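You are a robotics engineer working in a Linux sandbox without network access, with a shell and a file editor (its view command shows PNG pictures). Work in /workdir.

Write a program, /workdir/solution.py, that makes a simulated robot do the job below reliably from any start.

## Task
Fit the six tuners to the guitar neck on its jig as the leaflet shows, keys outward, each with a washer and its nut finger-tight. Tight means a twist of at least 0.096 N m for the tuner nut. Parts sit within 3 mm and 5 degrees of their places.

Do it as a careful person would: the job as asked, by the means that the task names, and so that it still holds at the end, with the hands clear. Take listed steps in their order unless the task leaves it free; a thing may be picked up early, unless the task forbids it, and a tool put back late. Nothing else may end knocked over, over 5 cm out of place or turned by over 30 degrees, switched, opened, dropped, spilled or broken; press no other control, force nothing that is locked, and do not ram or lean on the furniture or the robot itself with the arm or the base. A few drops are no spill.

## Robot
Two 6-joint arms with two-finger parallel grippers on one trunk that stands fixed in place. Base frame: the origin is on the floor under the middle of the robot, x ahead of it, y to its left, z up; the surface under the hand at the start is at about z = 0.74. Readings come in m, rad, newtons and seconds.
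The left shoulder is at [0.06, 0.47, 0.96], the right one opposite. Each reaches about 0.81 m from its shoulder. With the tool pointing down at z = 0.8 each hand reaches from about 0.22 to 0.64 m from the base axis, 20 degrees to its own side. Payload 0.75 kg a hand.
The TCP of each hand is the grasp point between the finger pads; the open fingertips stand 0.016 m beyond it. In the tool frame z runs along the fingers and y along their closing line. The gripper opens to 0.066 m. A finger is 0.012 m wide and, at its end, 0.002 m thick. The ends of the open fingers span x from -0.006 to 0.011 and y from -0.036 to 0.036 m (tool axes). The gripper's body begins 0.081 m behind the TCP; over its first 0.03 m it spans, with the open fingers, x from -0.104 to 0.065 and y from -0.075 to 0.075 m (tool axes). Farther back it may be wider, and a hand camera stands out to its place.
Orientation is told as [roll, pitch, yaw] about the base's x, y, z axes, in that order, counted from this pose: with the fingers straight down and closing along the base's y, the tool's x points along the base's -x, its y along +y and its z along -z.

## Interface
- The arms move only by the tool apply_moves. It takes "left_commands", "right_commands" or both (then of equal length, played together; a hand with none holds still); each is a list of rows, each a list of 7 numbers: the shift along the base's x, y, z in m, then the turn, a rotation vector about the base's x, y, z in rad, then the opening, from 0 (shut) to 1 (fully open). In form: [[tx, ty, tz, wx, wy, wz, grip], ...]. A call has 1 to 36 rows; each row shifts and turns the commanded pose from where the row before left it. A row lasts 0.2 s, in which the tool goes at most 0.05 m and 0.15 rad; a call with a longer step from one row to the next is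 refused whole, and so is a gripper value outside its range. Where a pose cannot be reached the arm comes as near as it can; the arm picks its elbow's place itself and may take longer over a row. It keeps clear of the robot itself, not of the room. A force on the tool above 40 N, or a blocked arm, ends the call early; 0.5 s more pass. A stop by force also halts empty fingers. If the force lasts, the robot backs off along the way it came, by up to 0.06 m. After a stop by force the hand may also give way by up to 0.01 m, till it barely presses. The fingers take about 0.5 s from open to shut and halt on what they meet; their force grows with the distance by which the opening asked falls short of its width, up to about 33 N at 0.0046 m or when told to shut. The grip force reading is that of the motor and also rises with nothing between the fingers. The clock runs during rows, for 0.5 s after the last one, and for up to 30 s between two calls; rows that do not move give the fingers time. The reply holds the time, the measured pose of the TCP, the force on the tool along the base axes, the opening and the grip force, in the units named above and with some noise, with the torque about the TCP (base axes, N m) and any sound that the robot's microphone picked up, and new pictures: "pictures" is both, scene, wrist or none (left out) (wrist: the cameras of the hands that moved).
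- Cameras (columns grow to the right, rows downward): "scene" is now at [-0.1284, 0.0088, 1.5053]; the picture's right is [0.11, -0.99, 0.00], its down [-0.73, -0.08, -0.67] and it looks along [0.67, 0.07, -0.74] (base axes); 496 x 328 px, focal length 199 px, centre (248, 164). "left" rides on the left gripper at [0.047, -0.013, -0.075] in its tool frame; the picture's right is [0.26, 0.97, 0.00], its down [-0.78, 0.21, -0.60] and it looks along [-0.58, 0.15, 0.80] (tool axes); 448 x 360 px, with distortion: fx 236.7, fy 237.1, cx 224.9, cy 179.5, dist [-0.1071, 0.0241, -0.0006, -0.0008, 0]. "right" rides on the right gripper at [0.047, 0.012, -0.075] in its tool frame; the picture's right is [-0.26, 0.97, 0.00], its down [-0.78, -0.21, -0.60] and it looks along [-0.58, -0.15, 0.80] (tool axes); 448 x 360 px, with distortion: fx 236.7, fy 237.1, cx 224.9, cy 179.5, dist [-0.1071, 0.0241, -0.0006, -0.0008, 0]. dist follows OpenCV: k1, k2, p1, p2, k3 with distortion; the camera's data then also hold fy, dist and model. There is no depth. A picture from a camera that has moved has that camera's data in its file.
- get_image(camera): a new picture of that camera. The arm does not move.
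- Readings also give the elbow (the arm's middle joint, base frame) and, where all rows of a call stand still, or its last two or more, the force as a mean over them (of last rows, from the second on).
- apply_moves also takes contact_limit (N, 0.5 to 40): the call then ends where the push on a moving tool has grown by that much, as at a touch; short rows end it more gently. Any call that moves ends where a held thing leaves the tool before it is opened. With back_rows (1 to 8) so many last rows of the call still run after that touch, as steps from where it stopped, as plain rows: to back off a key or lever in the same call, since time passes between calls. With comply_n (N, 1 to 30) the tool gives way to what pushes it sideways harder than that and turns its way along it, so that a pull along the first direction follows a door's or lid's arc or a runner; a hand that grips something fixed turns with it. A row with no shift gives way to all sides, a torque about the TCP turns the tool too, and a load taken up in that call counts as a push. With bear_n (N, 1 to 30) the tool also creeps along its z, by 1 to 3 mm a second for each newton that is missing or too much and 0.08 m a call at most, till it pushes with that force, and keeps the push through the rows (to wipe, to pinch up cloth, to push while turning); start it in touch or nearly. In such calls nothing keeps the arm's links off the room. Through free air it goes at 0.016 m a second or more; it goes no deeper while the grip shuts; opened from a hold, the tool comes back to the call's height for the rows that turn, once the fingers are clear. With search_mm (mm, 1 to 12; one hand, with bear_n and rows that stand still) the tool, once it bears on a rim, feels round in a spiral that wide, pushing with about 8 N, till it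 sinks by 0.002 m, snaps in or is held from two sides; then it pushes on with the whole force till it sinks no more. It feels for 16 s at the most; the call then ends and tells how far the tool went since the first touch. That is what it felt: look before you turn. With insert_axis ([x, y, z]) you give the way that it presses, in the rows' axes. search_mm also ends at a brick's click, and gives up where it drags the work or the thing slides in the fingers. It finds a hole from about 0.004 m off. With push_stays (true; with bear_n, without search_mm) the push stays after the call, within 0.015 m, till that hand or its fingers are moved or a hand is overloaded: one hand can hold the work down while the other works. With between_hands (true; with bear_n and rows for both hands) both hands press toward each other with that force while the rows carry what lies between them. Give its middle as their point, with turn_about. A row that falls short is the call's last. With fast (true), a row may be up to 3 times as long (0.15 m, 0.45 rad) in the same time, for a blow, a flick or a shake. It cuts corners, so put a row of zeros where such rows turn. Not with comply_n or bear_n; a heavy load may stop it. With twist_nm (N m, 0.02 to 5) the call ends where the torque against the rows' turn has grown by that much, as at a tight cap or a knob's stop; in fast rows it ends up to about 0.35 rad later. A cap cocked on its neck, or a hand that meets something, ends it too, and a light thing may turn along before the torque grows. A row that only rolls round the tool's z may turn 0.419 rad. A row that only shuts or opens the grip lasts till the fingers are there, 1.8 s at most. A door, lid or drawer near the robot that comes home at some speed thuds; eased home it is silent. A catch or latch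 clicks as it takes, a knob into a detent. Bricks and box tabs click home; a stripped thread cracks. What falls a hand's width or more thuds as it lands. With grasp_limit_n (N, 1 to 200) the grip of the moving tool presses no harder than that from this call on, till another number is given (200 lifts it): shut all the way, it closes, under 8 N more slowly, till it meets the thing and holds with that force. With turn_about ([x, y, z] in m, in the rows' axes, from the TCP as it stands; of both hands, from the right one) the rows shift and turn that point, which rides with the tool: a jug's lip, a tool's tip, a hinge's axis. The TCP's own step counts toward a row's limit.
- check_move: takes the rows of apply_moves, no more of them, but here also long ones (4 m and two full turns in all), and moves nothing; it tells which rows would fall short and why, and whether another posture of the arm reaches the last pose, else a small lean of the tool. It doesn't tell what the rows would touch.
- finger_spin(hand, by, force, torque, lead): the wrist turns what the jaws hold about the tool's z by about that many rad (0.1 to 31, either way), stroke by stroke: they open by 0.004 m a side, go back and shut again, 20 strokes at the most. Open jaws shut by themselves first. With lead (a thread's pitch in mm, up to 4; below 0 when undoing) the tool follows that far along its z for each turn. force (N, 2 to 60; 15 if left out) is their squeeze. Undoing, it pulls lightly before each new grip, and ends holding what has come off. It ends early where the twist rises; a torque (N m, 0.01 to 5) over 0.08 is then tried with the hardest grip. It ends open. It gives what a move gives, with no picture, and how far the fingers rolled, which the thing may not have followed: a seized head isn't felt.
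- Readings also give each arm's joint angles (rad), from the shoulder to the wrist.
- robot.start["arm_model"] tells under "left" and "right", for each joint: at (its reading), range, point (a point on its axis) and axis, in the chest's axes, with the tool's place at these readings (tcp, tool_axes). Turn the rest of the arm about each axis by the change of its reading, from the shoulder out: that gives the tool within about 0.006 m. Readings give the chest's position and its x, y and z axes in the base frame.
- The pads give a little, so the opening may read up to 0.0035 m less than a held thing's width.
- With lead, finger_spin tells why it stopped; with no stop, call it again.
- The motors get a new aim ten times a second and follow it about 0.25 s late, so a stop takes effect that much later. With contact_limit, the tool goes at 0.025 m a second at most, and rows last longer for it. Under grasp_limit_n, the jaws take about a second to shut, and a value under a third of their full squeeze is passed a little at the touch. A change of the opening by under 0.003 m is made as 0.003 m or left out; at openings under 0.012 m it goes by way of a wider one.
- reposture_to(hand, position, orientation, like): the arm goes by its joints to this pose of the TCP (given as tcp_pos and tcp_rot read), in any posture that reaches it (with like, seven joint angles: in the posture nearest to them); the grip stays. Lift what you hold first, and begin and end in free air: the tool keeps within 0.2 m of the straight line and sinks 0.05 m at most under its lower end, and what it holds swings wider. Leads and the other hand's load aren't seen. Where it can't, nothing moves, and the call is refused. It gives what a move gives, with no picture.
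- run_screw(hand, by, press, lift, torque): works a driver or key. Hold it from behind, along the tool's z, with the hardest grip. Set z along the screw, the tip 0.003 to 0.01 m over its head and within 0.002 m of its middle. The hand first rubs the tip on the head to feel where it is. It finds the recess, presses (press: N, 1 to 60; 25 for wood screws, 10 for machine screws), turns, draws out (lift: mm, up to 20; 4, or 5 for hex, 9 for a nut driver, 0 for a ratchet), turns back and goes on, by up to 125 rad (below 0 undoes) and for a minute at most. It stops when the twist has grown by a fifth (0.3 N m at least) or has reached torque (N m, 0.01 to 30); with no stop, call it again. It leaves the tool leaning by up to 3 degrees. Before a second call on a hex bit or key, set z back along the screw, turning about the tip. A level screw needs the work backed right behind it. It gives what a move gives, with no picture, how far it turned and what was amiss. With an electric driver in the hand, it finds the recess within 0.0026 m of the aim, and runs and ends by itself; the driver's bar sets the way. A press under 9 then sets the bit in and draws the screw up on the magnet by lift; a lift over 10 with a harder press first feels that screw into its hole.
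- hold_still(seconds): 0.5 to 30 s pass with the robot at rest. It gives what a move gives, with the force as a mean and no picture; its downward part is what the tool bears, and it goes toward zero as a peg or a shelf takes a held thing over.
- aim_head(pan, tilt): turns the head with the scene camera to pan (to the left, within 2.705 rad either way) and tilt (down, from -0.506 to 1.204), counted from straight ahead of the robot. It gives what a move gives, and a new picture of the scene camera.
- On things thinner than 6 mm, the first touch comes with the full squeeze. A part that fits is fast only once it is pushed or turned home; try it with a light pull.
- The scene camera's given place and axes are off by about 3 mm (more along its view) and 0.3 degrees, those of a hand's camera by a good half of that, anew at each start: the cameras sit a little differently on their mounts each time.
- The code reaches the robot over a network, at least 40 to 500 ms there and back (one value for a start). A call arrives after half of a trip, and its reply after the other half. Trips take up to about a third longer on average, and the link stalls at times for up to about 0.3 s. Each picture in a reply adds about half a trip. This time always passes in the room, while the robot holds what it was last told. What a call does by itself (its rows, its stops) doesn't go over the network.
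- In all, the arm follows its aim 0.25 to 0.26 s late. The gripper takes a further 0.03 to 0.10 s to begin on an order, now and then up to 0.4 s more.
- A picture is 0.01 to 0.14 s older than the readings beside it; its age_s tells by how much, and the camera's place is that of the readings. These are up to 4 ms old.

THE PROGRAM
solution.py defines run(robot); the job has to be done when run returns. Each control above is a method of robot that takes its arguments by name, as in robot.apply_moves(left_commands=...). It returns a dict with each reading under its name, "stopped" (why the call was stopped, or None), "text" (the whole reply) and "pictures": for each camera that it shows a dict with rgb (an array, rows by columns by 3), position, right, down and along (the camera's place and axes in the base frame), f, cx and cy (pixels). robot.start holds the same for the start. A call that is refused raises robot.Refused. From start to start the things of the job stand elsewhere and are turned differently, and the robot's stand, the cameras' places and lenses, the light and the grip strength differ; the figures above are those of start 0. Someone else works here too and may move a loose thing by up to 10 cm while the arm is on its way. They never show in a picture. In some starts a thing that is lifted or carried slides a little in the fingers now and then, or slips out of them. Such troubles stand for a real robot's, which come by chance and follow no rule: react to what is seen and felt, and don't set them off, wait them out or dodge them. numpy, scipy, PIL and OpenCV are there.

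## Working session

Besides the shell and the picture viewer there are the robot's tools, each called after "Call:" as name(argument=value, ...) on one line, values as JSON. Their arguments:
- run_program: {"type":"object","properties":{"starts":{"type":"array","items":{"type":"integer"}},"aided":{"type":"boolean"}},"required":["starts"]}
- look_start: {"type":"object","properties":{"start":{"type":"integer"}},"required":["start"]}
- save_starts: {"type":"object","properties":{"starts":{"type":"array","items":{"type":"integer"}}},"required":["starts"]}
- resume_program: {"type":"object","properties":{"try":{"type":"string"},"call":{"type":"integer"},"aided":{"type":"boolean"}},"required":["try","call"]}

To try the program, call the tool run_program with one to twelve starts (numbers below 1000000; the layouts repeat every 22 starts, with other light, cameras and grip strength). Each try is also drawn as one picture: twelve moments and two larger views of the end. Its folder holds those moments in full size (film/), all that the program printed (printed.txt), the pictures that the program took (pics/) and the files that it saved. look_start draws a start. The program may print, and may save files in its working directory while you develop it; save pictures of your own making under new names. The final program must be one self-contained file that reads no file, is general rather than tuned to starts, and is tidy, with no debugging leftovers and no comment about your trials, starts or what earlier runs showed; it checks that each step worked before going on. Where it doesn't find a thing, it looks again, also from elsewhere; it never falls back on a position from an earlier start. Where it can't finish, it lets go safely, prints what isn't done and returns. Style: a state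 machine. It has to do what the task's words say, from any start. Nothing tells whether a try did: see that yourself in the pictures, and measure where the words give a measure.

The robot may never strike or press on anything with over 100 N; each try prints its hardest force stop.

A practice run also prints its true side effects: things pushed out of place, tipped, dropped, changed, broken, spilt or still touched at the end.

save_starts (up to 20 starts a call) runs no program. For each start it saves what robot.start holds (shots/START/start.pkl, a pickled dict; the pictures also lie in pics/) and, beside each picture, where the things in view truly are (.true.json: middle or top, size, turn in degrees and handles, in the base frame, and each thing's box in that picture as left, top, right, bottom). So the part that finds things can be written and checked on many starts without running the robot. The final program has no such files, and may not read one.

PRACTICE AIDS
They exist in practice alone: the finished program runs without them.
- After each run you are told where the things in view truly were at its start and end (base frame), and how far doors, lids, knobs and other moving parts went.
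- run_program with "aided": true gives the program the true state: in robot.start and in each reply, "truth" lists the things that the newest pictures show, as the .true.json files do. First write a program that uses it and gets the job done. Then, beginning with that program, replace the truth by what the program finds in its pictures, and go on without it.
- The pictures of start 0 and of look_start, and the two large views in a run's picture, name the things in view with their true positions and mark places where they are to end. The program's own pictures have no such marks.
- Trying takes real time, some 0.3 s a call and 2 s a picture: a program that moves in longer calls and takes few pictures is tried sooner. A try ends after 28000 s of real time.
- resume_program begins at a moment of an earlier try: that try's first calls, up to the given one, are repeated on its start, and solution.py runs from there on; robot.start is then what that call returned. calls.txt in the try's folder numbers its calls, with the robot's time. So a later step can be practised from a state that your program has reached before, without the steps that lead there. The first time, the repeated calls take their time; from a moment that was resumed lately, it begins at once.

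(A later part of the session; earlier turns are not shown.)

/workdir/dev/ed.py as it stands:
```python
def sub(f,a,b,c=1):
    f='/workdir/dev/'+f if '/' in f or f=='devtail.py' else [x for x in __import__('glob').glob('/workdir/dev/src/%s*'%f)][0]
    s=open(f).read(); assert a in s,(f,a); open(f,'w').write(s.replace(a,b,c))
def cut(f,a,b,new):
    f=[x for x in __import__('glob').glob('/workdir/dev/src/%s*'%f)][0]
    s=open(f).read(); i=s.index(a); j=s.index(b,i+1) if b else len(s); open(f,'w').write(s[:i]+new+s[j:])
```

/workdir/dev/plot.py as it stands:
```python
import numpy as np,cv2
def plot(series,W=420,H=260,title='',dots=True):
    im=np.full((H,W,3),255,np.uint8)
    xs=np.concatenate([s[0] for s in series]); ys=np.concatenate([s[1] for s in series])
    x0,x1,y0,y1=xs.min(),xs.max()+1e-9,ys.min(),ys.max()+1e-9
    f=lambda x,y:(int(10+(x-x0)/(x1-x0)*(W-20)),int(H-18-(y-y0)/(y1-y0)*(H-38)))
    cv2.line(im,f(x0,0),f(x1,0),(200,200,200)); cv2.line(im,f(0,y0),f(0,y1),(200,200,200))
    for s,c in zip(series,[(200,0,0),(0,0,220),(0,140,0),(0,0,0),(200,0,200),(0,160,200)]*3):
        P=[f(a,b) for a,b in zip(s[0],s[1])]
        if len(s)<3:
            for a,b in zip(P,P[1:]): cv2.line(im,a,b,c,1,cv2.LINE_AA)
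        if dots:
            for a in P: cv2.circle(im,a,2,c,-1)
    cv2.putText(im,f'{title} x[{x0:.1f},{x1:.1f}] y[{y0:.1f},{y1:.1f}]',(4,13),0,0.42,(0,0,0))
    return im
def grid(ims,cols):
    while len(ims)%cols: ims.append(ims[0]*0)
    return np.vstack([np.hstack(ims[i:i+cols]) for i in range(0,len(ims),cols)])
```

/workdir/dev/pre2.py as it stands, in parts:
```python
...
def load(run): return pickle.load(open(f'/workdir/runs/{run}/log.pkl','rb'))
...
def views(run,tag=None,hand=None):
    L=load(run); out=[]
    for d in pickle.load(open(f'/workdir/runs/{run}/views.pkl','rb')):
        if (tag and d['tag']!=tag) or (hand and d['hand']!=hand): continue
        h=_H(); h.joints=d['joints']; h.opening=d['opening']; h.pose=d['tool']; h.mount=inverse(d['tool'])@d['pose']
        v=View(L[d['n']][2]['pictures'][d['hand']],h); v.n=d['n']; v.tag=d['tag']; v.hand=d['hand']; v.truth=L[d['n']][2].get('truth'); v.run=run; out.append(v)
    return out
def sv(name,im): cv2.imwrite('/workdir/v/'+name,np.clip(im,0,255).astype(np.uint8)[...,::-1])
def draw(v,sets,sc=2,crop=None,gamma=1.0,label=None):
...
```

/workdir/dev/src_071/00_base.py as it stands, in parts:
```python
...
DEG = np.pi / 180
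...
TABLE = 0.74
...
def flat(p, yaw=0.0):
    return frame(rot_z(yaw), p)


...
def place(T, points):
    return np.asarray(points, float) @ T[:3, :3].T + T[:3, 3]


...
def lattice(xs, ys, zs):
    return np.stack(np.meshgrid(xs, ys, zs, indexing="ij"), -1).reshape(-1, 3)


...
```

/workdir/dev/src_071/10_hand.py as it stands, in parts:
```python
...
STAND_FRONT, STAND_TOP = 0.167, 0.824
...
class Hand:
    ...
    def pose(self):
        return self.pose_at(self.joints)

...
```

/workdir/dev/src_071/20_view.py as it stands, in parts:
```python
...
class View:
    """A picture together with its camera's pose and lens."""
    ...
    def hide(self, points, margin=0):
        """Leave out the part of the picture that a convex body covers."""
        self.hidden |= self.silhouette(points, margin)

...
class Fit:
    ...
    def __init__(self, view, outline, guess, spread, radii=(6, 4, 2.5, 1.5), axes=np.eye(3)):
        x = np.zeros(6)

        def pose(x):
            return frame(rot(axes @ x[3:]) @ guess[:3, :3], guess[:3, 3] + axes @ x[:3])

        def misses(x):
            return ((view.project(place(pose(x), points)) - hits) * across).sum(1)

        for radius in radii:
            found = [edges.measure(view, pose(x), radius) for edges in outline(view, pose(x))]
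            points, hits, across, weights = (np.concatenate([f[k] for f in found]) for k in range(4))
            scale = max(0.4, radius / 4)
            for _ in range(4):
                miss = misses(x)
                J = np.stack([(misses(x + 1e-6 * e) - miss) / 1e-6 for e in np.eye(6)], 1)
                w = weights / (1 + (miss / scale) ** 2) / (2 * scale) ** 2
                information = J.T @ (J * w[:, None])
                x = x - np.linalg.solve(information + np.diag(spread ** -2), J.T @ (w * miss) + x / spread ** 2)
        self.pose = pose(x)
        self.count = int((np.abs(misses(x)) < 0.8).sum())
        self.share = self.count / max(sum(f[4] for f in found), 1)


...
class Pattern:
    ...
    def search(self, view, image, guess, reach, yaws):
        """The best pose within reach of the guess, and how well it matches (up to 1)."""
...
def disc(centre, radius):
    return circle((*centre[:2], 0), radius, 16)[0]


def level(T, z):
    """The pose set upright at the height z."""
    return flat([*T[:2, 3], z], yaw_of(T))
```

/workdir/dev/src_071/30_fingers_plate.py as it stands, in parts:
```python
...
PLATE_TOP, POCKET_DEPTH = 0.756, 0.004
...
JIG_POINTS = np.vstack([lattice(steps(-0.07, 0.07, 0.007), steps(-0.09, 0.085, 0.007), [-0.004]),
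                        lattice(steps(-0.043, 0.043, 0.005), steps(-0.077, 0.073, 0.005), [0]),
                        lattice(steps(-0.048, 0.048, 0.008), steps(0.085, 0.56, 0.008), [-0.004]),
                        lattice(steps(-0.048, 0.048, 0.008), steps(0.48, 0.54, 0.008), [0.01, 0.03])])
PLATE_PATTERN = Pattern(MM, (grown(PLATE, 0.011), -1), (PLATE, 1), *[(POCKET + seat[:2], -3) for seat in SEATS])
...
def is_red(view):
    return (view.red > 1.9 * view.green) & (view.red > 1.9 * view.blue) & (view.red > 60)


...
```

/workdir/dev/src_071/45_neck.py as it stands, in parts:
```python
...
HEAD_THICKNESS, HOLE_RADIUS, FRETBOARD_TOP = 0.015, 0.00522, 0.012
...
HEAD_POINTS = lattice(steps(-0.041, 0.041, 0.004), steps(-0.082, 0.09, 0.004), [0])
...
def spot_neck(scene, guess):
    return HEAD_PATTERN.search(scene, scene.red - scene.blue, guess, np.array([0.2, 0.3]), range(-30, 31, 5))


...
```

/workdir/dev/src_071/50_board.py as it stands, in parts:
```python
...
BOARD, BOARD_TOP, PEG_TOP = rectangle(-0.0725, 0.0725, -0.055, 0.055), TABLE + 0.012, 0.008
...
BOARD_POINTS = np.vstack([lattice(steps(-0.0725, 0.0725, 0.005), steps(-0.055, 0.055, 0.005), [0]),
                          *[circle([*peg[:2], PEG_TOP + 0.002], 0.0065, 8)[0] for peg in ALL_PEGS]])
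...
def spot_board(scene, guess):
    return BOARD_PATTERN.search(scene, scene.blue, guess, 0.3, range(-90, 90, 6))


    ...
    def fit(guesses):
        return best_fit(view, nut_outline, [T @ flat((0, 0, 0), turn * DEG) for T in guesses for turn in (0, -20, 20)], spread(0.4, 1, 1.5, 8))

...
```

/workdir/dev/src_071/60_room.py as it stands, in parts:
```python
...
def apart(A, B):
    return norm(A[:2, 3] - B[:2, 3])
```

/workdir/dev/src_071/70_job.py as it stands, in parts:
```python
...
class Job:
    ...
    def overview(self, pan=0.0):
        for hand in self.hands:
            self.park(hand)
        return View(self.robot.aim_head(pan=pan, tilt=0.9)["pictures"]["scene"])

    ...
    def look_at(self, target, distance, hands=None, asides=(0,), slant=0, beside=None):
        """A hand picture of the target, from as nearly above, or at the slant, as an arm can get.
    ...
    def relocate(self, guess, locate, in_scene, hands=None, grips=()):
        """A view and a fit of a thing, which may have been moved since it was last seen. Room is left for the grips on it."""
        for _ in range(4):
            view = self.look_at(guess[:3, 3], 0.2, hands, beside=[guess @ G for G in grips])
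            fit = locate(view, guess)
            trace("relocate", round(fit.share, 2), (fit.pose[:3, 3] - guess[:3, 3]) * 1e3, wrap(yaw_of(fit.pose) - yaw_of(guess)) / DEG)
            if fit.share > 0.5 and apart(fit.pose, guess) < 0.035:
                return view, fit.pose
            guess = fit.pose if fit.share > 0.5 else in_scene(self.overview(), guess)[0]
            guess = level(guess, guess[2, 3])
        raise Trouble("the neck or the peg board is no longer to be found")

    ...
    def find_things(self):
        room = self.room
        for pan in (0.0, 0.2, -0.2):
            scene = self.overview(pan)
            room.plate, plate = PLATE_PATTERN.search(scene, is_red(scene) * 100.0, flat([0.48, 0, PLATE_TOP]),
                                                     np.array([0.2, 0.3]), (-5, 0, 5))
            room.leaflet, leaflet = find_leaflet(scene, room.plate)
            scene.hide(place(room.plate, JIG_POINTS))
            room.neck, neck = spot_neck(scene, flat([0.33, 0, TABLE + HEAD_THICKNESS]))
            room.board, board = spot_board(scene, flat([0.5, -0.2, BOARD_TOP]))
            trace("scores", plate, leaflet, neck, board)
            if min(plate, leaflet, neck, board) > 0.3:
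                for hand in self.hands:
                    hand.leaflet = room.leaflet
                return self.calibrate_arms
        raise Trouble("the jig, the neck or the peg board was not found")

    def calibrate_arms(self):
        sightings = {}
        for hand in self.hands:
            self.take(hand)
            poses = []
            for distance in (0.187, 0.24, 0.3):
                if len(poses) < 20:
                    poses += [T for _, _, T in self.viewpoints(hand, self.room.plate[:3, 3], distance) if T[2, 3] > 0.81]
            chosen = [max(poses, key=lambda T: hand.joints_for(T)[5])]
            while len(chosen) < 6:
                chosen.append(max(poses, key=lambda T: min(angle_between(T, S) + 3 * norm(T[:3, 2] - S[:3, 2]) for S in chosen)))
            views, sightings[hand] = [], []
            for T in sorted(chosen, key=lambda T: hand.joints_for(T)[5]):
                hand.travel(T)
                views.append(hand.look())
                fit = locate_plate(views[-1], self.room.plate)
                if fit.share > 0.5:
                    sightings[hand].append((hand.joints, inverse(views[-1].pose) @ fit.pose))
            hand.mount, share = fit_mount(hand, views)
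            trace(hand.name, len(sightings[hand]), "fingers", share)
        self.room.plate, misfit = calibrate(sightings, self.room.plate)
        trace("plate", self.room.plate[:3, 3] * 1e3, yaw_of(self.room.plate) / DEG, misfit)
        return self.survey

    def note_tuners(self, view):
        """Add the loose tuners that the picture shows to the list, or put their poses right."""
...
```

```bash
cd /workdir/dev; cat > aa3.py <<'E'
from pre2 import *
S=pickle.load(open('scenes.pkl','rb'))
STAND=lattice([0.06,STAND_FRONT],[-.7,.7],[TABLE,STAND_TOP])
def head_of(t):
    y=(t['yaw']+90)*DEG; T=flat([*t['centre'][:2],TABLE+HEAD_THICKNESS],y); return T@flat([0,-0.231,0])
rows=[]
for s in sorted(S):
    if s%22 not in (11,0,5,13,3) and s>22: continue
    p,tr=S[s]; H=head_of(tr['guitar neck'])
    r=[]
    for mode in 'ABC':
        v=View(p)
        pl,_=PLATE_PATTERN.search(v,is_red(v)*100.0,flat([0.48,0,PLATE_TOP]),np.array([0.2,0.3]),(0,))
        v.hide(place(pl,JIG_POINTS))
        if mode!='A': v.hide(STAND)
        if mode=='C':
            b,_=spot_board(v,flat([0.5,-0.2,BOARD_TOP])); v.hide(place(b,BOARD_POINTS),1)
        T,sc=spot_neck(v,flat([0.33,0,TABLE+HEAD_THICKNESS]))
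        e=apart(T,H)
        v.hide(place(T,HEAD_POINTS),2); T2,sc2=spot_neck(v,flat([0.33,0,TABLE+HEAD_THICKNESS]))
        r+=[round(e*1e3),round(sc,2),round(sc2,2)]
    print(s,s%22,(H[:2,3]*1e3).round(),r)
E
time python3 aa3.py
```

```text
0 0 [387. -68.] [6, 0.89, 0.36, 6, 0.89, 0.35, 6, 0.89, 0.35]
1 1 [336. -80.] [4, 0.91, 0.51, 4, 0.91, 0.5, 4, 0.91, 0.38]
2 2 [275.  91.] [8, 0.91, 0.55, 8, 0.91, 0.55, 8, 0.91, 0.3]
3 3 [341.  16.] [6, 0.91, 0.36, 6, 0.91, 0.35, 6, 0.91, 0.35]
4 4 [271. -57.] [7, 0.91, 0.49, 7, 0.91, 0.49, 7, 0.91, 0.48]
5 5 [280. -32.] [2, 0.9, 0.48, 2, 0.9, 0.48, 2, 0.9, 0.33]
6 6 [235. 152.] [12, 0.75, 0.53, 13, 0.73, 0.53, 13, 0.73, 0.26]
7 7 [260.  96.] [2, 0.89, 0.53, 2, 0.89, 0.53, 2, 0.89, 0.29]
8 8 [275.  94.] [9, 0.9, 0.43, 9, 0.9, 0.42, 9, 0.9, 0.27]
9 9 [296. -25.] [1, 0.89, 0.3, 1, 0.89, 0.3, 1, 0.89, 0.3]
10 10 [239. 169.] [10, 0.79, 0.55, 10, 0.78, 0.55, 10, 0.78, 0.24]
11 11 [ 213. -135.] [32, 0.55, 0.53, 11, 0.54, 0.53, 11, 0.54, 0.4]
12 12 [264.  50.] [5, 0.9, 0.51, 5, 0.9, 0.51, 5, 0.9, 0.3]
13 13 [378.  42.] [6, 0.9, 0.52, 6, 0.9, 0.51, 6, 0.9, 0.39]
14 14 [267. 173.] [3, 0.9, 0.51, 3, 0.9, 0.51, 3, 0.9, 0.22]
15 15 [324. 157.] [3, 0.92, 0.53, 3, 0.92, 0.53, 3, 0.92, 0.27]
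16 16 [330.   3.] [1, 0.9, 0.29, 1, 0.9, 0.28, 1, 0.9, 0.29]
17 17 [247.  73.] [11, 0.83, 0.47, 11, 0.83, 0.47, 11, 0.83, 0.26]
18 18 [ 254. -110.] [7, 0.88, 0.51, 7, 0.88, 0.5, 7, 0.88, 0.49]
19 19 [298.  66.] [6, 0.9, 0.5, 6, 0.9, 0.5, 6, 0.9, 0.29]
20 20 [281.  48.] [5, 0.91, 0.51, 5, 0.91, 0.51, 5, 0.91, 0.31]
21 21 [303. 124.] [6, 0.9, 0.56, 6, 0.9, 0.56, 6, 0.9, 0.28]
22 0 [387. -68.] [4, 0.9, 0.43, 4, 0.9, 0.42, 4, 0.9, 0.42]
25 3 [341.  16.] [6, 0.9, 0.4, 6, 0.9, 0.39, 6, 0.9, 0.39]
27 5 [280. -32.] [4, 0.92, 0.49, 4, 0.92, 0.48, 4, 0.92, 0.32]
35 13 [378.  42.] [0, 0.9, 0.51, 0, 0.9, 0.5, 0, 0.9, 0.35]
44 0 [387. -68.] [6, 0.89, 0.38, 6, 0.89, 0.37, 6, 0.89, 0.37]
47 3 [341.  16.] [1, 0.91, 0.43, 1, 0.91, 0.42, 1, 0.91, 0.42]
55 11 [ 213. -135.] [25, 0.58, 0.49, 13, 0.56, 0.49, 19, 0.56, 0.36]
66 0 [387. -68.] [3, 0.9, 0.36, 3, 0.9, 0.36, 3, 0.9, 0.36]
69 3 [341.  16.] [6, 0.9, 0.42, 6, 0.9, 0.41, 6, 0.9, 0.41]
77 11 [ 213. -135.] [31, 0.56, 0.49, 39, 0.54, 0.49, 36, 0.55, 0.34]
79 13 [378.  42.] [11, 0.91, 0.5, 11, 0.91, 0.49, 11, 0.91, 0.37]
91 3 [341.  16.] [4, 0.9, 0.41, 4, 0.9, 0.4, 4, 0.9, 0.4]
93 5 [280. -32.] [7, 0.91, 0.52, 7, 0.91, 0.51, 7, 0.91, 0.33]
110 0 [387. -68.] [2, 0.9, 0.38, 2, 0.9, 0.38, 2, 0.9, 0.38]
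113 3 [341.  16.] [9, 0.89, 0.36, 9, 0.89, 0.35, 9, 0.89, 0.35]
121 11 [ 213. -135.] [29, 0.55, 0.55, 273, 0.54, 0.54, 9, 0.54, 0.44]
123 13 [378.  42.] [0, 0.89, 0.49, 0, 0.89, 0.48, 0, 0.89, 0.34]
137 5 [280. -32.] [5, 0.91, 0.53, 5, 0.91, 0.52, 5, 0.91, 0.35]
143 11 [ 213. -135.] [280, 0.54, 0.53, 280, 0.54, 0.52, 38, 0.52, 0.38]
real	0m49.384s
user	0m46.549s
sys	0m1.416s
```

```bash
cd /workdir/dev; cat > p.py <<'E'
from ed import *
sub('70','''        for _ in range(4):
            view = self.look_at(guess[:3, 3], 0.2, hands, beside=[guess @ G for G in grips])
''','''        tried = []
        for _ in range(6):
            view = self.look_at(guess[:3, 3], 0.2, hands, beside=[guess @ G for G in grips])
''')
sub('70','''            guess = fit.pose if fit.share > 0.5 else in_scene(self.overview(), guess)[0]
            guess = level(guess, guess[2, 3])
''','''            if fit.share > 0.5:
                guess = level(fit.pose, fit.pose[2, 3])
                continue
            tried.append(guess)
            scene = self.overview()
            for T in tried[1:]:
                scene.hide(disc((0, 0), 0.05) + T[:3, 3])
            guess = in_scene(scene, tried[0])[0]
''')
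sub('70','''            room.neck, neck = spot_neck(scene, flat([0.33, 0, TABLE + HEAD_THICKNESS]))
            room.board, board = spot_board(scene, flat([0.5, -0.2, BOARD_TOP]))
''','''            room.board, board = spot_board(scene, flat([0.5, -0.2, BOARD_TOP]))
            scene.hide(place(room.board, BOARD_POINTS), 1)
            room.neck, neck = spot_neck(scene, flat([0.33, 0, TABLE + HEAD_THICKNESS]))
''')
E
python3 p.py; grep -n "^==\|TROUBLE\|after\|found\|plan \|posts" ../runs/071_start140/out.txt | tail -42 | cut -c1-170
```

```text
260:== next_step [597]
261:== choose_ring [597]
263:plan washer 3 right [ 523.4  -127.03] lean 30 yaws -103 260 cost 2.16 peg 
264:== pick_ring [599]
268:== place_ring [631]
270:  posts 69 0.41 [ 0.58 -0.21 -0.15]
272:  posts 79 0.46 [ 0.22 -0.3   0.38]
274:== check_washer [650]
275:  posts 68 0.36 [ 1.1  -0.67 -0.25]
277:  posts 153 0.6 [-0.01  0.36 -0.15]
278:after 0 [([0.417, 0.066, 0.779], 0)] slant 32
280:== next_step [655]
281:== choose_ring [655]
283:plan washer 2 right [498.83 -86.32] lean 30 yaws 166 250 cost 2.51 peg 
284:== pick_ring [658]
288:== place_ring [687]
290:  posts 52 0.46 [ 0.13 -0.16 -0.14]
292:  posts 55 0.49 [ 0.72 -0.03  0.08]
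294:== check_washer [716]
295:  posts 139 0.54 [ 0.92 -0.06  0.28]
297:  posts 121 0.47 [ 0.22  0.22 -0.13]
298:after 0 [([0.469, 0.066, 0.783], 35)] slant 32
300:== press_washer [721]
302:== check_washer [730]
303:  posts 133 0.52 [ 0.79 -0.06  0.3 ]
305:  posts 149 0.53 [ 0.45 -0.   -0.27]
306:after 1 [] slant 32
307:== search_ring [735]
308:  posts 139 0.51 [0.27 0.09 0.19]
323:== look_again [794]
324:== next_step [794]
325:== choose_ring [794]
326:== search_ring [794]
327:  posts 128 0.55 [ 0.44 -0.01  0.02]
342:== look_again [850]
343:== next_step [850]
344:== choose_ring [850]
345:== search_ring [850]
346:  posts 165 0.55 [ 0.13 -0.01  0.  ]
362:== look_again [910]
363:== give_up [910]
365:== finish [910]
```

```bash
cd /workdir/dev; cat src/50_board.py | sed -n 30,215p
```

```text
def brass_end_ahead(view, board):
    """The full board's pose, turned so that +x points to the nuts."""
    rings = np.vstack([circle(peg, 0.0061, 12)[0] for peg in NUT_PEGS])
    return max([board, board @ flat((0, 0, 0), np.pi)],
               key=lambda T: np.nansum(sample(view.green - view.blue, view.project(place(T, rings)))))


def washer_outline(view, T):
    parts = []
    for radius, outward in ((WASHER_RADIUS, 1), (HOLE_RADIUS, -1)):
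        points, tangents, normals = circle((0, 0, 0), radius, int(radius * 4400))
        wall = facing(view, T, points, outward * normals)
        parts.append((points - UP * WASHER_THICKNESS * wall[:, None], tangents, outward * normals))
    return [Edges(view.rgb.max(2), *joined(parts), 12)]


def washer_rim(view, T, foot):
    """The outer edge of the washer on a post, dark against the wood."""
    points, tangents, normals = circle(foot + UP * WASHER_TOP, WASHER_RADIUS, 28)
    wall = facing(view, T, points, normals)
    return Edges(view.red, points - UP * WASHER_THICKNESS * wall[:, None], tangents, normals, 25)


def pin_outline(view, T):
    """The end of the peg that stands in a washer."""
    points, tangents, normals = circle(UP * PIN_HEIGHT, PIN_RADIUS, 28)
    far = normals @ unit(place(inverse(T), view.eye)) < 0.25
    return [Edges(view.red, points[far], tangents[far], -normals[far], 12)]


def nut_outline(view, T):
    top, bottom = polygon(HEXAGON, 0, 0.0012), polygon(HEXAGON, -NUT_THICKNESS, 0.0012)
    wall = facing(view, T, top[0], top[2])
    return [Edges(view.rgb, *joined([top, [column[wall] for column in bottom], circle((0, 0, 0), BORE_RADIUS, 24)]), 14)]


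def find_nut(view, foot, yaw, top):
    """A fit of the nut on this post: at about the expected height, unless it is plainly elsewhere on its thread."""
    def fit(guesses):
        return best_fit(view, nut_outline, [T @ flat((0, 0, 0), turn * DEG) for T in guesses for turn in (0, -20, 20)], spread(0.4, 1, 1.5, 8))

    view.hide(cylinder(POST_RADIUS, LOOSE_NUT_TOP, POST_TOP) + foot, 1)
    anywhere = fit([flat(foot + UP * z, yaw) for z in steps(TIGHT_NUT_TOP, LOOSE_NUT_TOP, 1.3 * MM)])
    return anywhere if anywhere.share > 0.85 else fit(around(flat(foot + UP * max(top, TIGHT_NUT_TOP), yaw), 1.6 * MM))


def washer_shown(view, foot):
    """How much of a ring round this post is grey rather than yellow with wood or brass."""
    inner, outer = (view.project(circle(foot + UP * WASHER_TOP, radius, 36)[0]) for radius in (0.0074, 0.012))
    inner, outer = (sample(view.red - view.blue, uv[view.open_at(uv)]) for uv in (inner, outer))
    trace("washer %.2f" % np.mean(inner < 0.4 * np.nanmedian(outer)))
    return np.mean(inner < 0.4 * np.nanmedian(outer))


def washer_is_down(view, foot):
    view.hide(cylinder(HOLE_RADIUS, WASHER_TOP, BUSH_TOP) + foot, 1)
    view.hide(cylinder(POST_RADIUS, BUSH_TOP, POST_TOP) + foot, 1)
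    fit = best_fit(view, washer_outline, around(flat(foot + UP * WASHER_TOP), MM, MM), spread(0.4, 0.2, 0.3, 1))
    trace("flat", fit.count, round(fit.share, 2), (fit.pose[:3, 3] - foot) * 1e3)
    return fit.share > 0.6 and norm(fit.pose[:3, 3] - foot - UP * WASHER_TOP) < 0.002


def has_nut(view, foot, fit):
    """A nut that is high on its thread has a clear outline; one that is low may be dim, but hides the washer."""
    return fit.share > 0.52 or washer_shown(view, foot) < 0.62


def ring_likeness(view, kind):
    """An image that is high where the picture is dark like a washer, or brassy like a nut."""
    return -np.log(view.grey + 5) if kind is WASHER else np.log(view.red + 10) - 0.5 * np.log(view.blue + 10)


def find_tilted(view, kind, spots):
    """A fit of a ring that leans or stands on edge near one of the spots on the surface under it."""
    image = np.where(view.hidden, np.nan, ring_likeness(view, kind))
    centres = (np.array(spots)[:, None] + lattice(*[steps(-0.012, 0.012, 0.002)] * 2, [0])).reshape(-1, 1, 3)
    face = circle((0, 0, 0), kind.width / 4 + HOLE_RADIUS / 2, 12)[0]
    outside = circle(-UP * kind.thickness / 2, kind.width / 2 + 0.004, 12)[0]
    guesses = []
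    for tilt, azimuth, _ in lattice((45, 60, 75, 90), range(0, 360, 15), [0]) * DEG:
        T = frame(rot_z(azimuth) @ rot_y(tilt), UP * (kind.width / 2 * np.sin(tilt) + kind.thickness * np.cos(tilt)))
        inner, outer = (sample(image, view.project(centres + place(T, points))) for points in (face, outside))
        scores = np.nan_to_num(inner.mean(1) - inner.std(1) - np.ma.masked_invalid(outer).mean(1).filled(np.nan), nan=-9)
        guesses.append((scores.max(), moved(T, centres[scores.argmax(), 0])))
    guesses = [T for _, T in sorted(guesses, key=lambda guess: -guess[0])[:20]]
    for turns in (range(0, 360, 15), range(-20, 21, 10), ()):
        fit = best_fit(view, kind.outline, guesses, spread(1.5, 0.7, 8, 8))
        guesses = [turned(fit.pose, rot_z(turn * DEG), place(fit.pose, -UP * kind.thickness / 2)) for turn in turns]
    trace("tilted", fit.count, round(fit.share, 2), fit.pose[:3, 3] * 1e3, round(tilt_of(fit.pose) / DEG), round(np.arctan2(fit.pose[1, 2], fit.pose[0, 2]) / DEG))
    return fit


def spot_rings(view, kind, T, reach):
    """Places within reach of T, on its level, where a dark ring or a brass spot stands out all round; the clearest first."""
    step, edge = 0.5 * MM, kind.width / 2
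    plan = view.plan(ring_likeness(view, kind), T, (reach + 26 * step,) * 2, step)
    x, y = np.mgrid[-26:27, -26:27] * step
    radii, sectors = np.hypot(x, y), np.floor(np.arctan2(y, x) * 4 / np.pi) % 8
    ring, outside = (radii > HOLE_RADIUS) & (radii < edge), (radii > edge + 0.0007) & (radii < edge + 0.0035)

    def mean(values, zone):
        return cv2.matchTemplate(np.nan_to_num(values).astype(np.float32), (zone / zone.sum()).astype(np.float32), cv2.TM_CCORR)

    contrasts = np.sort([mean(plan, ring & (sectors == k)) - mean(plan, outside & (sectors == k)) for k in range(8)], 0)
    scores = contrasts[1:5].mean(0) * (mean(np.isnan(plan), radii < edge + 0.003) < 0.01)
    if kind is WASHER:
        through = mean(plan, radii < 0.0045) - mean(plan, outside)
        unevenness = np.sqrt(np.abs(mean(plan ** 2, outside) - mean(plan, outside) ** 2))
        scores -= np.maximum(through, -0.5 * through) + 0.8 * unevenness
    least = 0.2 if kind is NUT else 0.03 if T[2, 3] < TABLE + 0.005 else 0.25
    peaks = np.argwhere((scores == cv2.dilate(scores, np.ones((25, 25)))) & (scores > least))
    return [T @ flat([*(peak - (len(scores) - 1) / 2) * step, 0]) for peak in sorted(peaks, key=lambda peak: -scores[tuple(peak)])]


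class Kind:
    """Washers or nuts, with the grips, by lean and azimuth, that take one off its peg and off a level surface.

    One that is tilted is gripped so that it is nearer to level when the hand takes on the lean.
    """

    def __init__(self, name, pegs, outline, width, thickness, reach_down, azimuths, pinch, shut, squeeze):
        self.name, self.pegs, self.outline, self.width, self.thickness = name, pegs, outline, width, thickness
        self.pinch, self.shut, self.squeeze, self.opening = pinch, shut, squeeze, width + 0.011
        self.body = cylinder(WASHER_RADIUS, -thickness, 0)
        self.peg_grips, self.flat_grips = (
            np.array([[tips(-UP * depth, azimuth * DEG, lean) for azimuth in azimuths] for lean in RING_LEANS])
            for tips, depth in ((tips_at, reach_down), (tips_on, thickness - HOVER)))
        self.tilted_grips = np.array([[tips_at(-UP * 0.004, (azimuth + turn) * DEG, lean + righting * DEG) for turn in (0, -8, 8)
                                       for azimuth, righting in ((0, 35), (180, -35))] for lean in RING_LEANS])

    def locate(self, view, guess, reach):
        return best_fit(view, self.outline, around(guess, reach), spread(2, 0.5, 1.5, 5))

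    def locate_held(self, view, guess):
        """A ring may shift and tip between the fingers. A picture hardly tells its distance, so that is kept."""
        ray = unit(guess[:3, 3] - view.eye)
        along_pads = unit(np.cross(view.tool[:3, 1], ray))
        axes = np.c_[along_pads, np.cross(ray, along_pads), ray]
        freedom = np.r_[np.array([1.5, 1, 0.5]) * MM, [4 * DEG] * 3]
        for turns, shifts in ((lattice([0], [0], [0]), (0, -1.5, 1.5)),
                              (lattice((0, -10, 10), (0, -8, 8, -16, 16), [0]), (0, -1.5, 1.5, -3, 3))):
            guesses = [moved(turned(guess, rot(axes @ turn * DEG), guess[:3, 3]), along_pads * shift * MM)
                       for turn in turns for shift in shifts]
            fit = best_fit(view, self.outline, guesses, freedom, axes)
            if fit.share > 0.75:
                break
        return fit


class Ring:
    """A washer or nut that is still to be fitted; it is on a peg, lies flat somewhere or is tilted.

    The pose of a tilted one is level, in its middle, with x pointing downhill.
    """

    def __init__(self, kind, peg=None, pose=None, tilted=False):
        self.kind, self.peg, self.pose, self.tilted, self.misses = kind, peg, pose, tilted, 0

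    @property
    def grips(self):
        return self.kind.tilted_grips if self.tilted else self.kind.flat_grips if self.peg is None else self.kind.peg_grips

    def locate(self, view):
        """The pose at which to grip the ring, or None if the picture doesn't show it at its place."""
        if self.tilted:
            return self.pose
        if self.kind is WASHER and self.peg is None:
            return next(iter(spot_rings(view, WASHER, self.pose, 0.008)), None)
        fit = self.kind.locate(view, self.pose, 4.6 * MM)
        trace("near", fit.count, round(fit.share, 2), (fit.pose[:3, 3] - self.pose[:3, 3]) * 1e3, rotvec(fit.pose[:3, :3] @ self.pose[:3, :3].T) / DEG)
        if self.kind is NUT:
            return level(fit.pose, self.pose[2, 3]) if fit.share > 0.5 else None
        pin = best_fit(view, pin_outline, around(level(fit.pose, self.pose[2, 3]), 1.6 * MM), spread(1, 0.1, 0.1, 0.1))
        return flat(pin.pose[:3, 3], yaw_of(self.pose)) if fit.share > 0.33 and pin.share > 0.4 else None


RING_LEANS, HOVER = np.array([0, 12, 22, 30, -12, -22, -30, -36, -41, -45, -48, -51]) * DEG, 0.004
HEAD_FACE = NECK_SEAT + POCKET_DEPTH
WASHER_TOP = HEAD_FACE + WASHER_THICKNESS
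LOOSE_NUT_TOP, TIGHT_NUT_TOP = 0.0402, WASHER_TOP + NUT_THICKNESS
WASHER = Kind("washer", WASHER_PEGS, washer_outline, 2 * WASHER_RADIUS, WASHER_THICKNESS, 0.007, range(0, 360, 15), 0.0153, 0.0145, 3)
NUT = Kind("nut", NUT_PEGS, nut_outline, NUT_WIDTH, NUT_THICKNESS, 0.009, range(30, 360, 60), 0.0126, 0, 10)
```

```bash
cd /workdir/dev; sed -n 288,322p ../runs/071_start140/out.txt | cut -c1-190; cat > aa4.py <<'E'
from pre2 import *
vs=[v for v in views('071_start140') if 690<v.n<745]
print([(v.n,v.tag) for v in vs])
c=[0.469,0.066,0.783]
ims=[draw(v,[],4,crop=(c,50),gamma=0.7) for v in vs[:8]]
while len(ims)<8: ims.append(ims[0]*0)
sv('a.png',np.vstack([np.hstack(ims[:4]),np.hstack(ims[4:])]))
L=load('071_start140')
last=None
for n in range(715,911):
    for t in L[n][2].get('truth') or []:
        if t['name']=='fibre washer' and t['centre'][1]>0 and t['centre'][2]>0.78 and t['centre']!=last: print(n,t['centre'],t['tilt']); last=t['centre']
E
python3 aa4.py
```

```text
== place_ring [687]
in hand 42 0.93 [-2.04 -0.16 -0.72] [-0.26  0.03  0.02] [([0.469, 0.064, 0.805], 2)]
  posts 52 0.46 [ 0.13 -0.16 -0.14]
in hand 41 0.91 [-0.06 -0.03  0.17] [-0.13 -0.68  0.  ] [([0.469, 0.066, 0.8], 2)]
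  posts 55 0.49 [ 0.72 -0.03  0.08]
  settled [0.26 0.23 0.75]
== check_washer [716]
  posts 139 0.54 [ 0.92 -0.06  0.28]
washer 1.00
  posts 121 0.47 [ 0.22  0.22 -0.13]
after 0 [([0.469, 0.066, 0.783], 35)] slant 32
flat 10 0.34 [ 0.91 -1.2  27.61]
== press_washer [721]
    down 1 [-1.73 -2.25 -1.81] 0
== check_washer [730]
  posts 133 0.52 [ 0.79 -0.06  0.3 ]
washer 0.00
  posts 149 0.53 [ 0.45 -0.   -0.27]
after 1 [] slant 32
== search_ring [735]
  posts 139 0.51 [0.27 0.09 0.19]
washer 0.00
tilted 31 0.51 [407.76  77.05 786.42] 65 179
relocate 1.0 [-0.53 -1.54 -0.34] 0.26047123889684504
tilted 45 0.74 [405.31  28.9  786.74] 66 179
tilted 31 0.51 [403.99  20.17 787.05] 93 0
tilted 33 0.54 [532.58 -96.19 759.5 ] 58 -55
tilted 18 0.3 [468.38  66.46 785.54] 43 -65
tilted 30 0.59 [530.48 -95.37 759.81] 47 -12
tilted 23 0.38 [529.83 -96.7  760.58] 61 -114
tilted 31 0.51 [479.22  73.09 786.47] 63 1
tilted 20 0.33 [ 457.22 -156.75  761.04] 68 115
tilted 34 0.56 [ 458.07 -110.45  760.68] 62 122
tilted 29 0.48 [ 526.64 -129.33  760.58] 52 -74
tilted 20 0.33 [469.87  68.65 786.67] 67 47
[(691, 'place_ring'), (702, 'place_ring'), (718, 'check_washer'), (721, 'check_washer'), (732, 'check_washer'), (735, 'check_washer'), (738, 'search_ring'), (740, 'search_ring'), (742, 'search_ring'), (744, 'search_ring')]
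715 [0.469, 0.066, 0.783] 35
715 [0.468, 0.027, 0.783] 28
716 [0.469, 0.066, 0.783] 35
716 [0.468, 0.027, 0.783] 28
717 [0.469, 0.066, 0.783] 35
717 [0.468, 0.027, 0.783] 28
718 [0.469, 0.066, 0.783] 35
718 [0.468, 0.027, 0.783] 28
719 [0.469, 0.066, 0.783] 35
719 [0.468, 0.027, 0.783] 28
720 [0.469, 0.066, 0.783] 35
720 [0.468, 0.027, 0.783] 28
721 [0.469, 0.066, 0.783] 35
721 [0.468, 0.027, 0.783] 28
722 [0.469, 0.066, 0.783] 35
722 [0.468, 0.027, 0.783] 28
723 [0.469, 0.066, 0.783] 35
723 [0.468, 0.027, 0.783] 28
724 [0.469, 0.066, 0.783] 35
724 [0.468, 0.027, 0.783] 28
725 [0.469, 0.066, 0.783] 28
725 [0.469, 0.027, 0.783] 26
726 [0.469, 0.066, 0.783] 27
726 [0.468, 0.027, 0.783] 27
727 [0.469, 0.066, 0.783] 27
727 [0.468, 0.027, 0.783] 27
728 [0.469, 0.066, 0.783] 27
728 [0.468, 0.027, 0.783] 27
```

View /workdir/v/a.png

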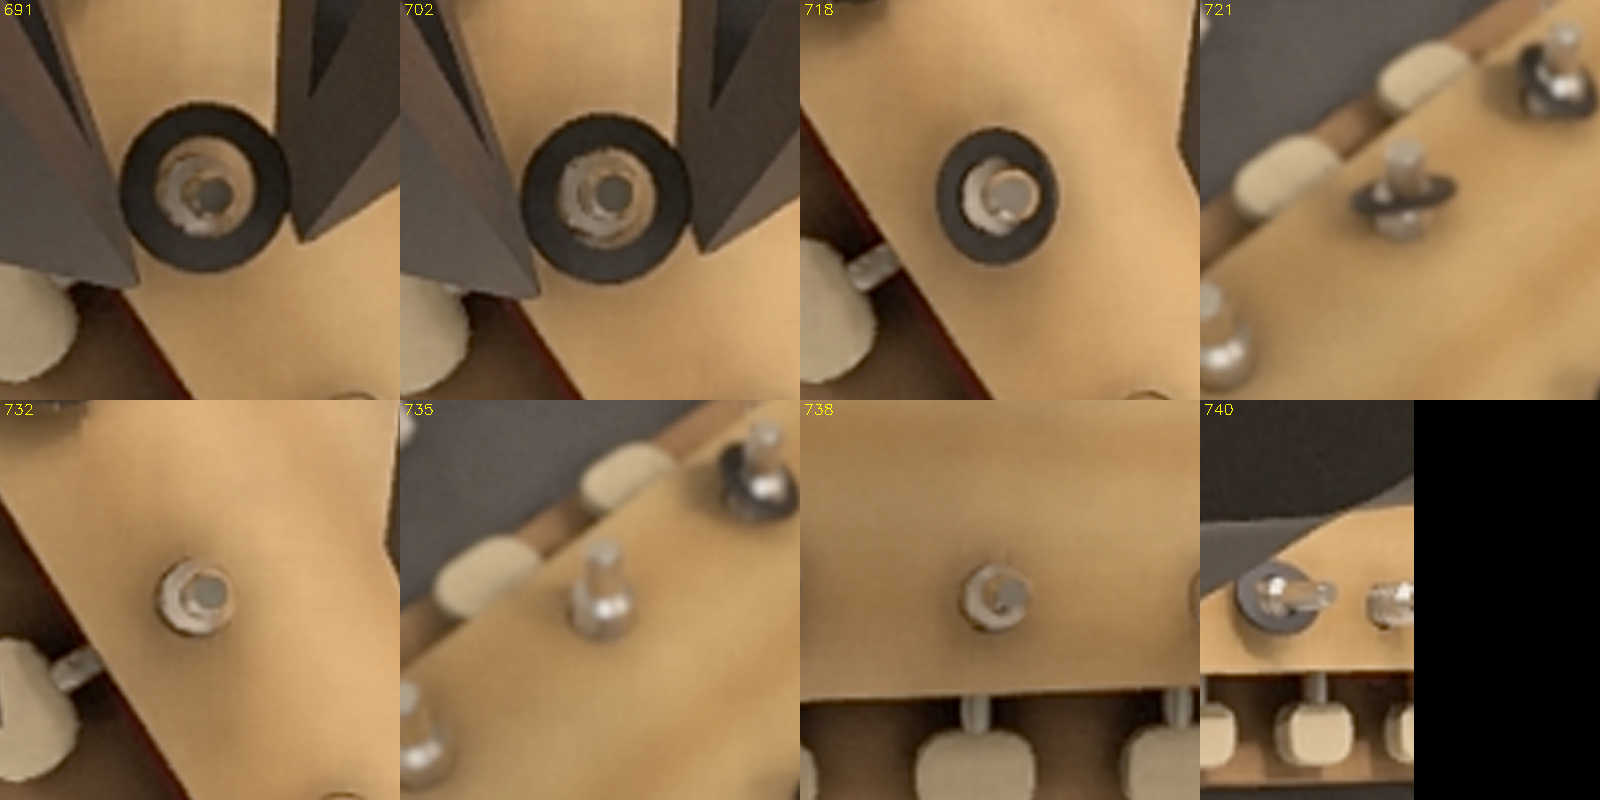

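```bash
cd /workdir/dev; python3 lg.py 071_start140 721 732 right 2>&1 | cut -c1-220; cat > aa5.py <<'E'
from pre2 import *
L=load('071_start140')
seen={}
for n in range(725,len(L)):
    for t in L[n][2].get('truth') or []:
        if t['name']=='fibre washer':
            k=tuple(np.round(np.array(t['centre'])/0.004).astype(int))
            if k not in seen: seen[k]=1; print(n,t['centre'],t['tilt'])
E
python3 aa5.py; sed -n 236,260p ../runs/071_start140/out.txt | cut -c1-150; grep -n "def touch_down" -A24 src/10_hand.py
```

```text
721 get_image
722 apply_moves  | p 294.2 -516.6 957.5 r 0.5 1.6 0.5 op 45.2 F 4 -1 -1 |
723 34 172.9 578.1 -138.2 | p 467.8 57.0 816.3 r 0.3 28.8 -108.5 op 45.2 F 2 1 3 |
724 1 8.7 -1.3 -3.2 | p 469.3 57.0 806.2 r -0.1 28.1 -108.3 op 45.2 F -12 -13 2 |
725 1 0.0 0.0 0.0 | p 470.5 56.9 804.4 r 0.0 28.0 -108.0 op 12.5 F -2 -1 1 |
726 1 -6.0 5.4 3.3 | p 469.6 57.7 804.4 r 0.1 27.9 -108.4 op 12.3 F -1 -2 -1 |
727 1 -1.5 -0.7 5.0 | p 468.5 57.3 803.7 r -0.1 27.6 -108.4 op 12.3 F 13 13 -4 |
728 1 1.3 1.1 -4.4 | p 468.5 57.5 803.8 r -0.1 27.6 -108.4 op 12.3 F 1 -1 0 |
729 2 -0.5 -4.8 -13.1 | p 467.0 55.7 792.7 r -0.1 28.0 -108.5 op 12.3 F 8 10 0 |
730 4 4.0 3.9 35.7 | p 467.6 58.2 814.8 r -0.6 26.9 -108.2 op 12.3 F -3 -3 -3 |
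731 1 0.0 0.0 0.0 | p 469.6 58.2 818.8 r -0.2 27.0 -108.2 op 45.2 F -5 -6 -3 |
732 get_image
725 [0.464, -0.08, 0.761] 0
725 [0.469, 0.066, 0.783] 28
725 [0.469, 0.027, 0.783] 26
725 [0.419, 0.028, 0.779] 1
725 [0.489, -0.121, 0.761] 0
725 [0.418, 0.066, 0.779] 1
729 [0.505, 0.048, 0.74] 0
  posts 109 0.69 [-0.26  0.37 -0.05]
washer 0.86
  posts 166 0.69 [ 0.43  0.26 -0.53]
after 0 [([0.418, 0.028, 0.783], 28)] slant 32
flat 23 0.79 [ 1.3   0.52 27.69]
== next_step [564]
== choose_ring [564]
relocate 1.0 [-0.28 -0.35 -0.53] 0.04412638016788625
plan washer 4 right [531.7  -93.86] lean -22 yaws 32 50 cost 2.15 peg 
== pick_ring [566]
near 42 0.69 [ 0.85  1.59 -0.36] [-0.78  1.18  0.21]
  shut 7 [ 0.24 -0.06  0.57] op 17.7 [([0.531, -0.094, 0.761], 4)]
  lifted [-0.72  0.68  8.18] op 17.9 [([0.531, -0.093, 0.77], 4)] [0.752]
== place_ring [578]
in hand 28 0.61 [-1.01 -0.18 -0.46] [-4.05 -3.89 -7.49] [([0.469, 0.026, 0.804], 3)]
  posts 66 0.56 [0.05 0.23 0.4 ]
in hand 35 0.76 [-0.02 -0.    0.09] [0.97 3.51 7.49] [([0.467, 0.026, 0.799], 4)]
  posts 47 0.49 [-0.19  0.53  0.34]
  settled [ 0.25  0.49 -0.31]
== check_washer [595]
  posts 75 0.54 [-0.09  0.86 -0.22]
washer 0.83
after 0 [([0.468, 0.027, 0.783], 28)] slant 35
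flat 20 0.69 [ 1.13  1.02 27.62]
== next_step [597]
209:    def touch_down(self, goal, held, beyond):
210-        """Sink over the goal until the tool-frame point will go no lower, or is so far beyond it; gives the height left."""
211-        stalls = 0
212-        for _ in range(25):
213-            error = self.error(goal, held)
214-            if stalls >= (2 if error[2] > -0.0025 else 4) or error[2] > beyond:
215-                break
216-            self.lead(np.r_[0.6 * error[:2], -0.003 - 0.002 * stalls], held, -UP)
217-            stalls = stalls + 1 if self.error(goal, held)[2] - error[2] < MM else 0
218-        trace("    down", _, -self.error(goal, held) * 1e3, stalls)
219-        return -self.error(goal, held)[2]
220-
221-    def ease(self):
222-        """Stop pushing, so that the arm won't spring away when it lets go."""
223-        self.slack = self.aim - self.joints
224-        self.lead(np.zeros(3), PAD, np.zeros(3))
225-
226-    def error(self, goal, held):
227-        return place(goal, held) - place(self.pose, held)
228-
229-    def settle(self, goal, held=(0, 0, 0), across=0.4 * MM, height=0.8 * MM, angle=0.7 * DEG, tries=14):
230-        """Bring the tool-frame point `held` to where the goal pose has it."""
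231-        for _ in range(3):
232-            if angle_between(goal, self.pose) > angle:
233-                self.go(goal)
```

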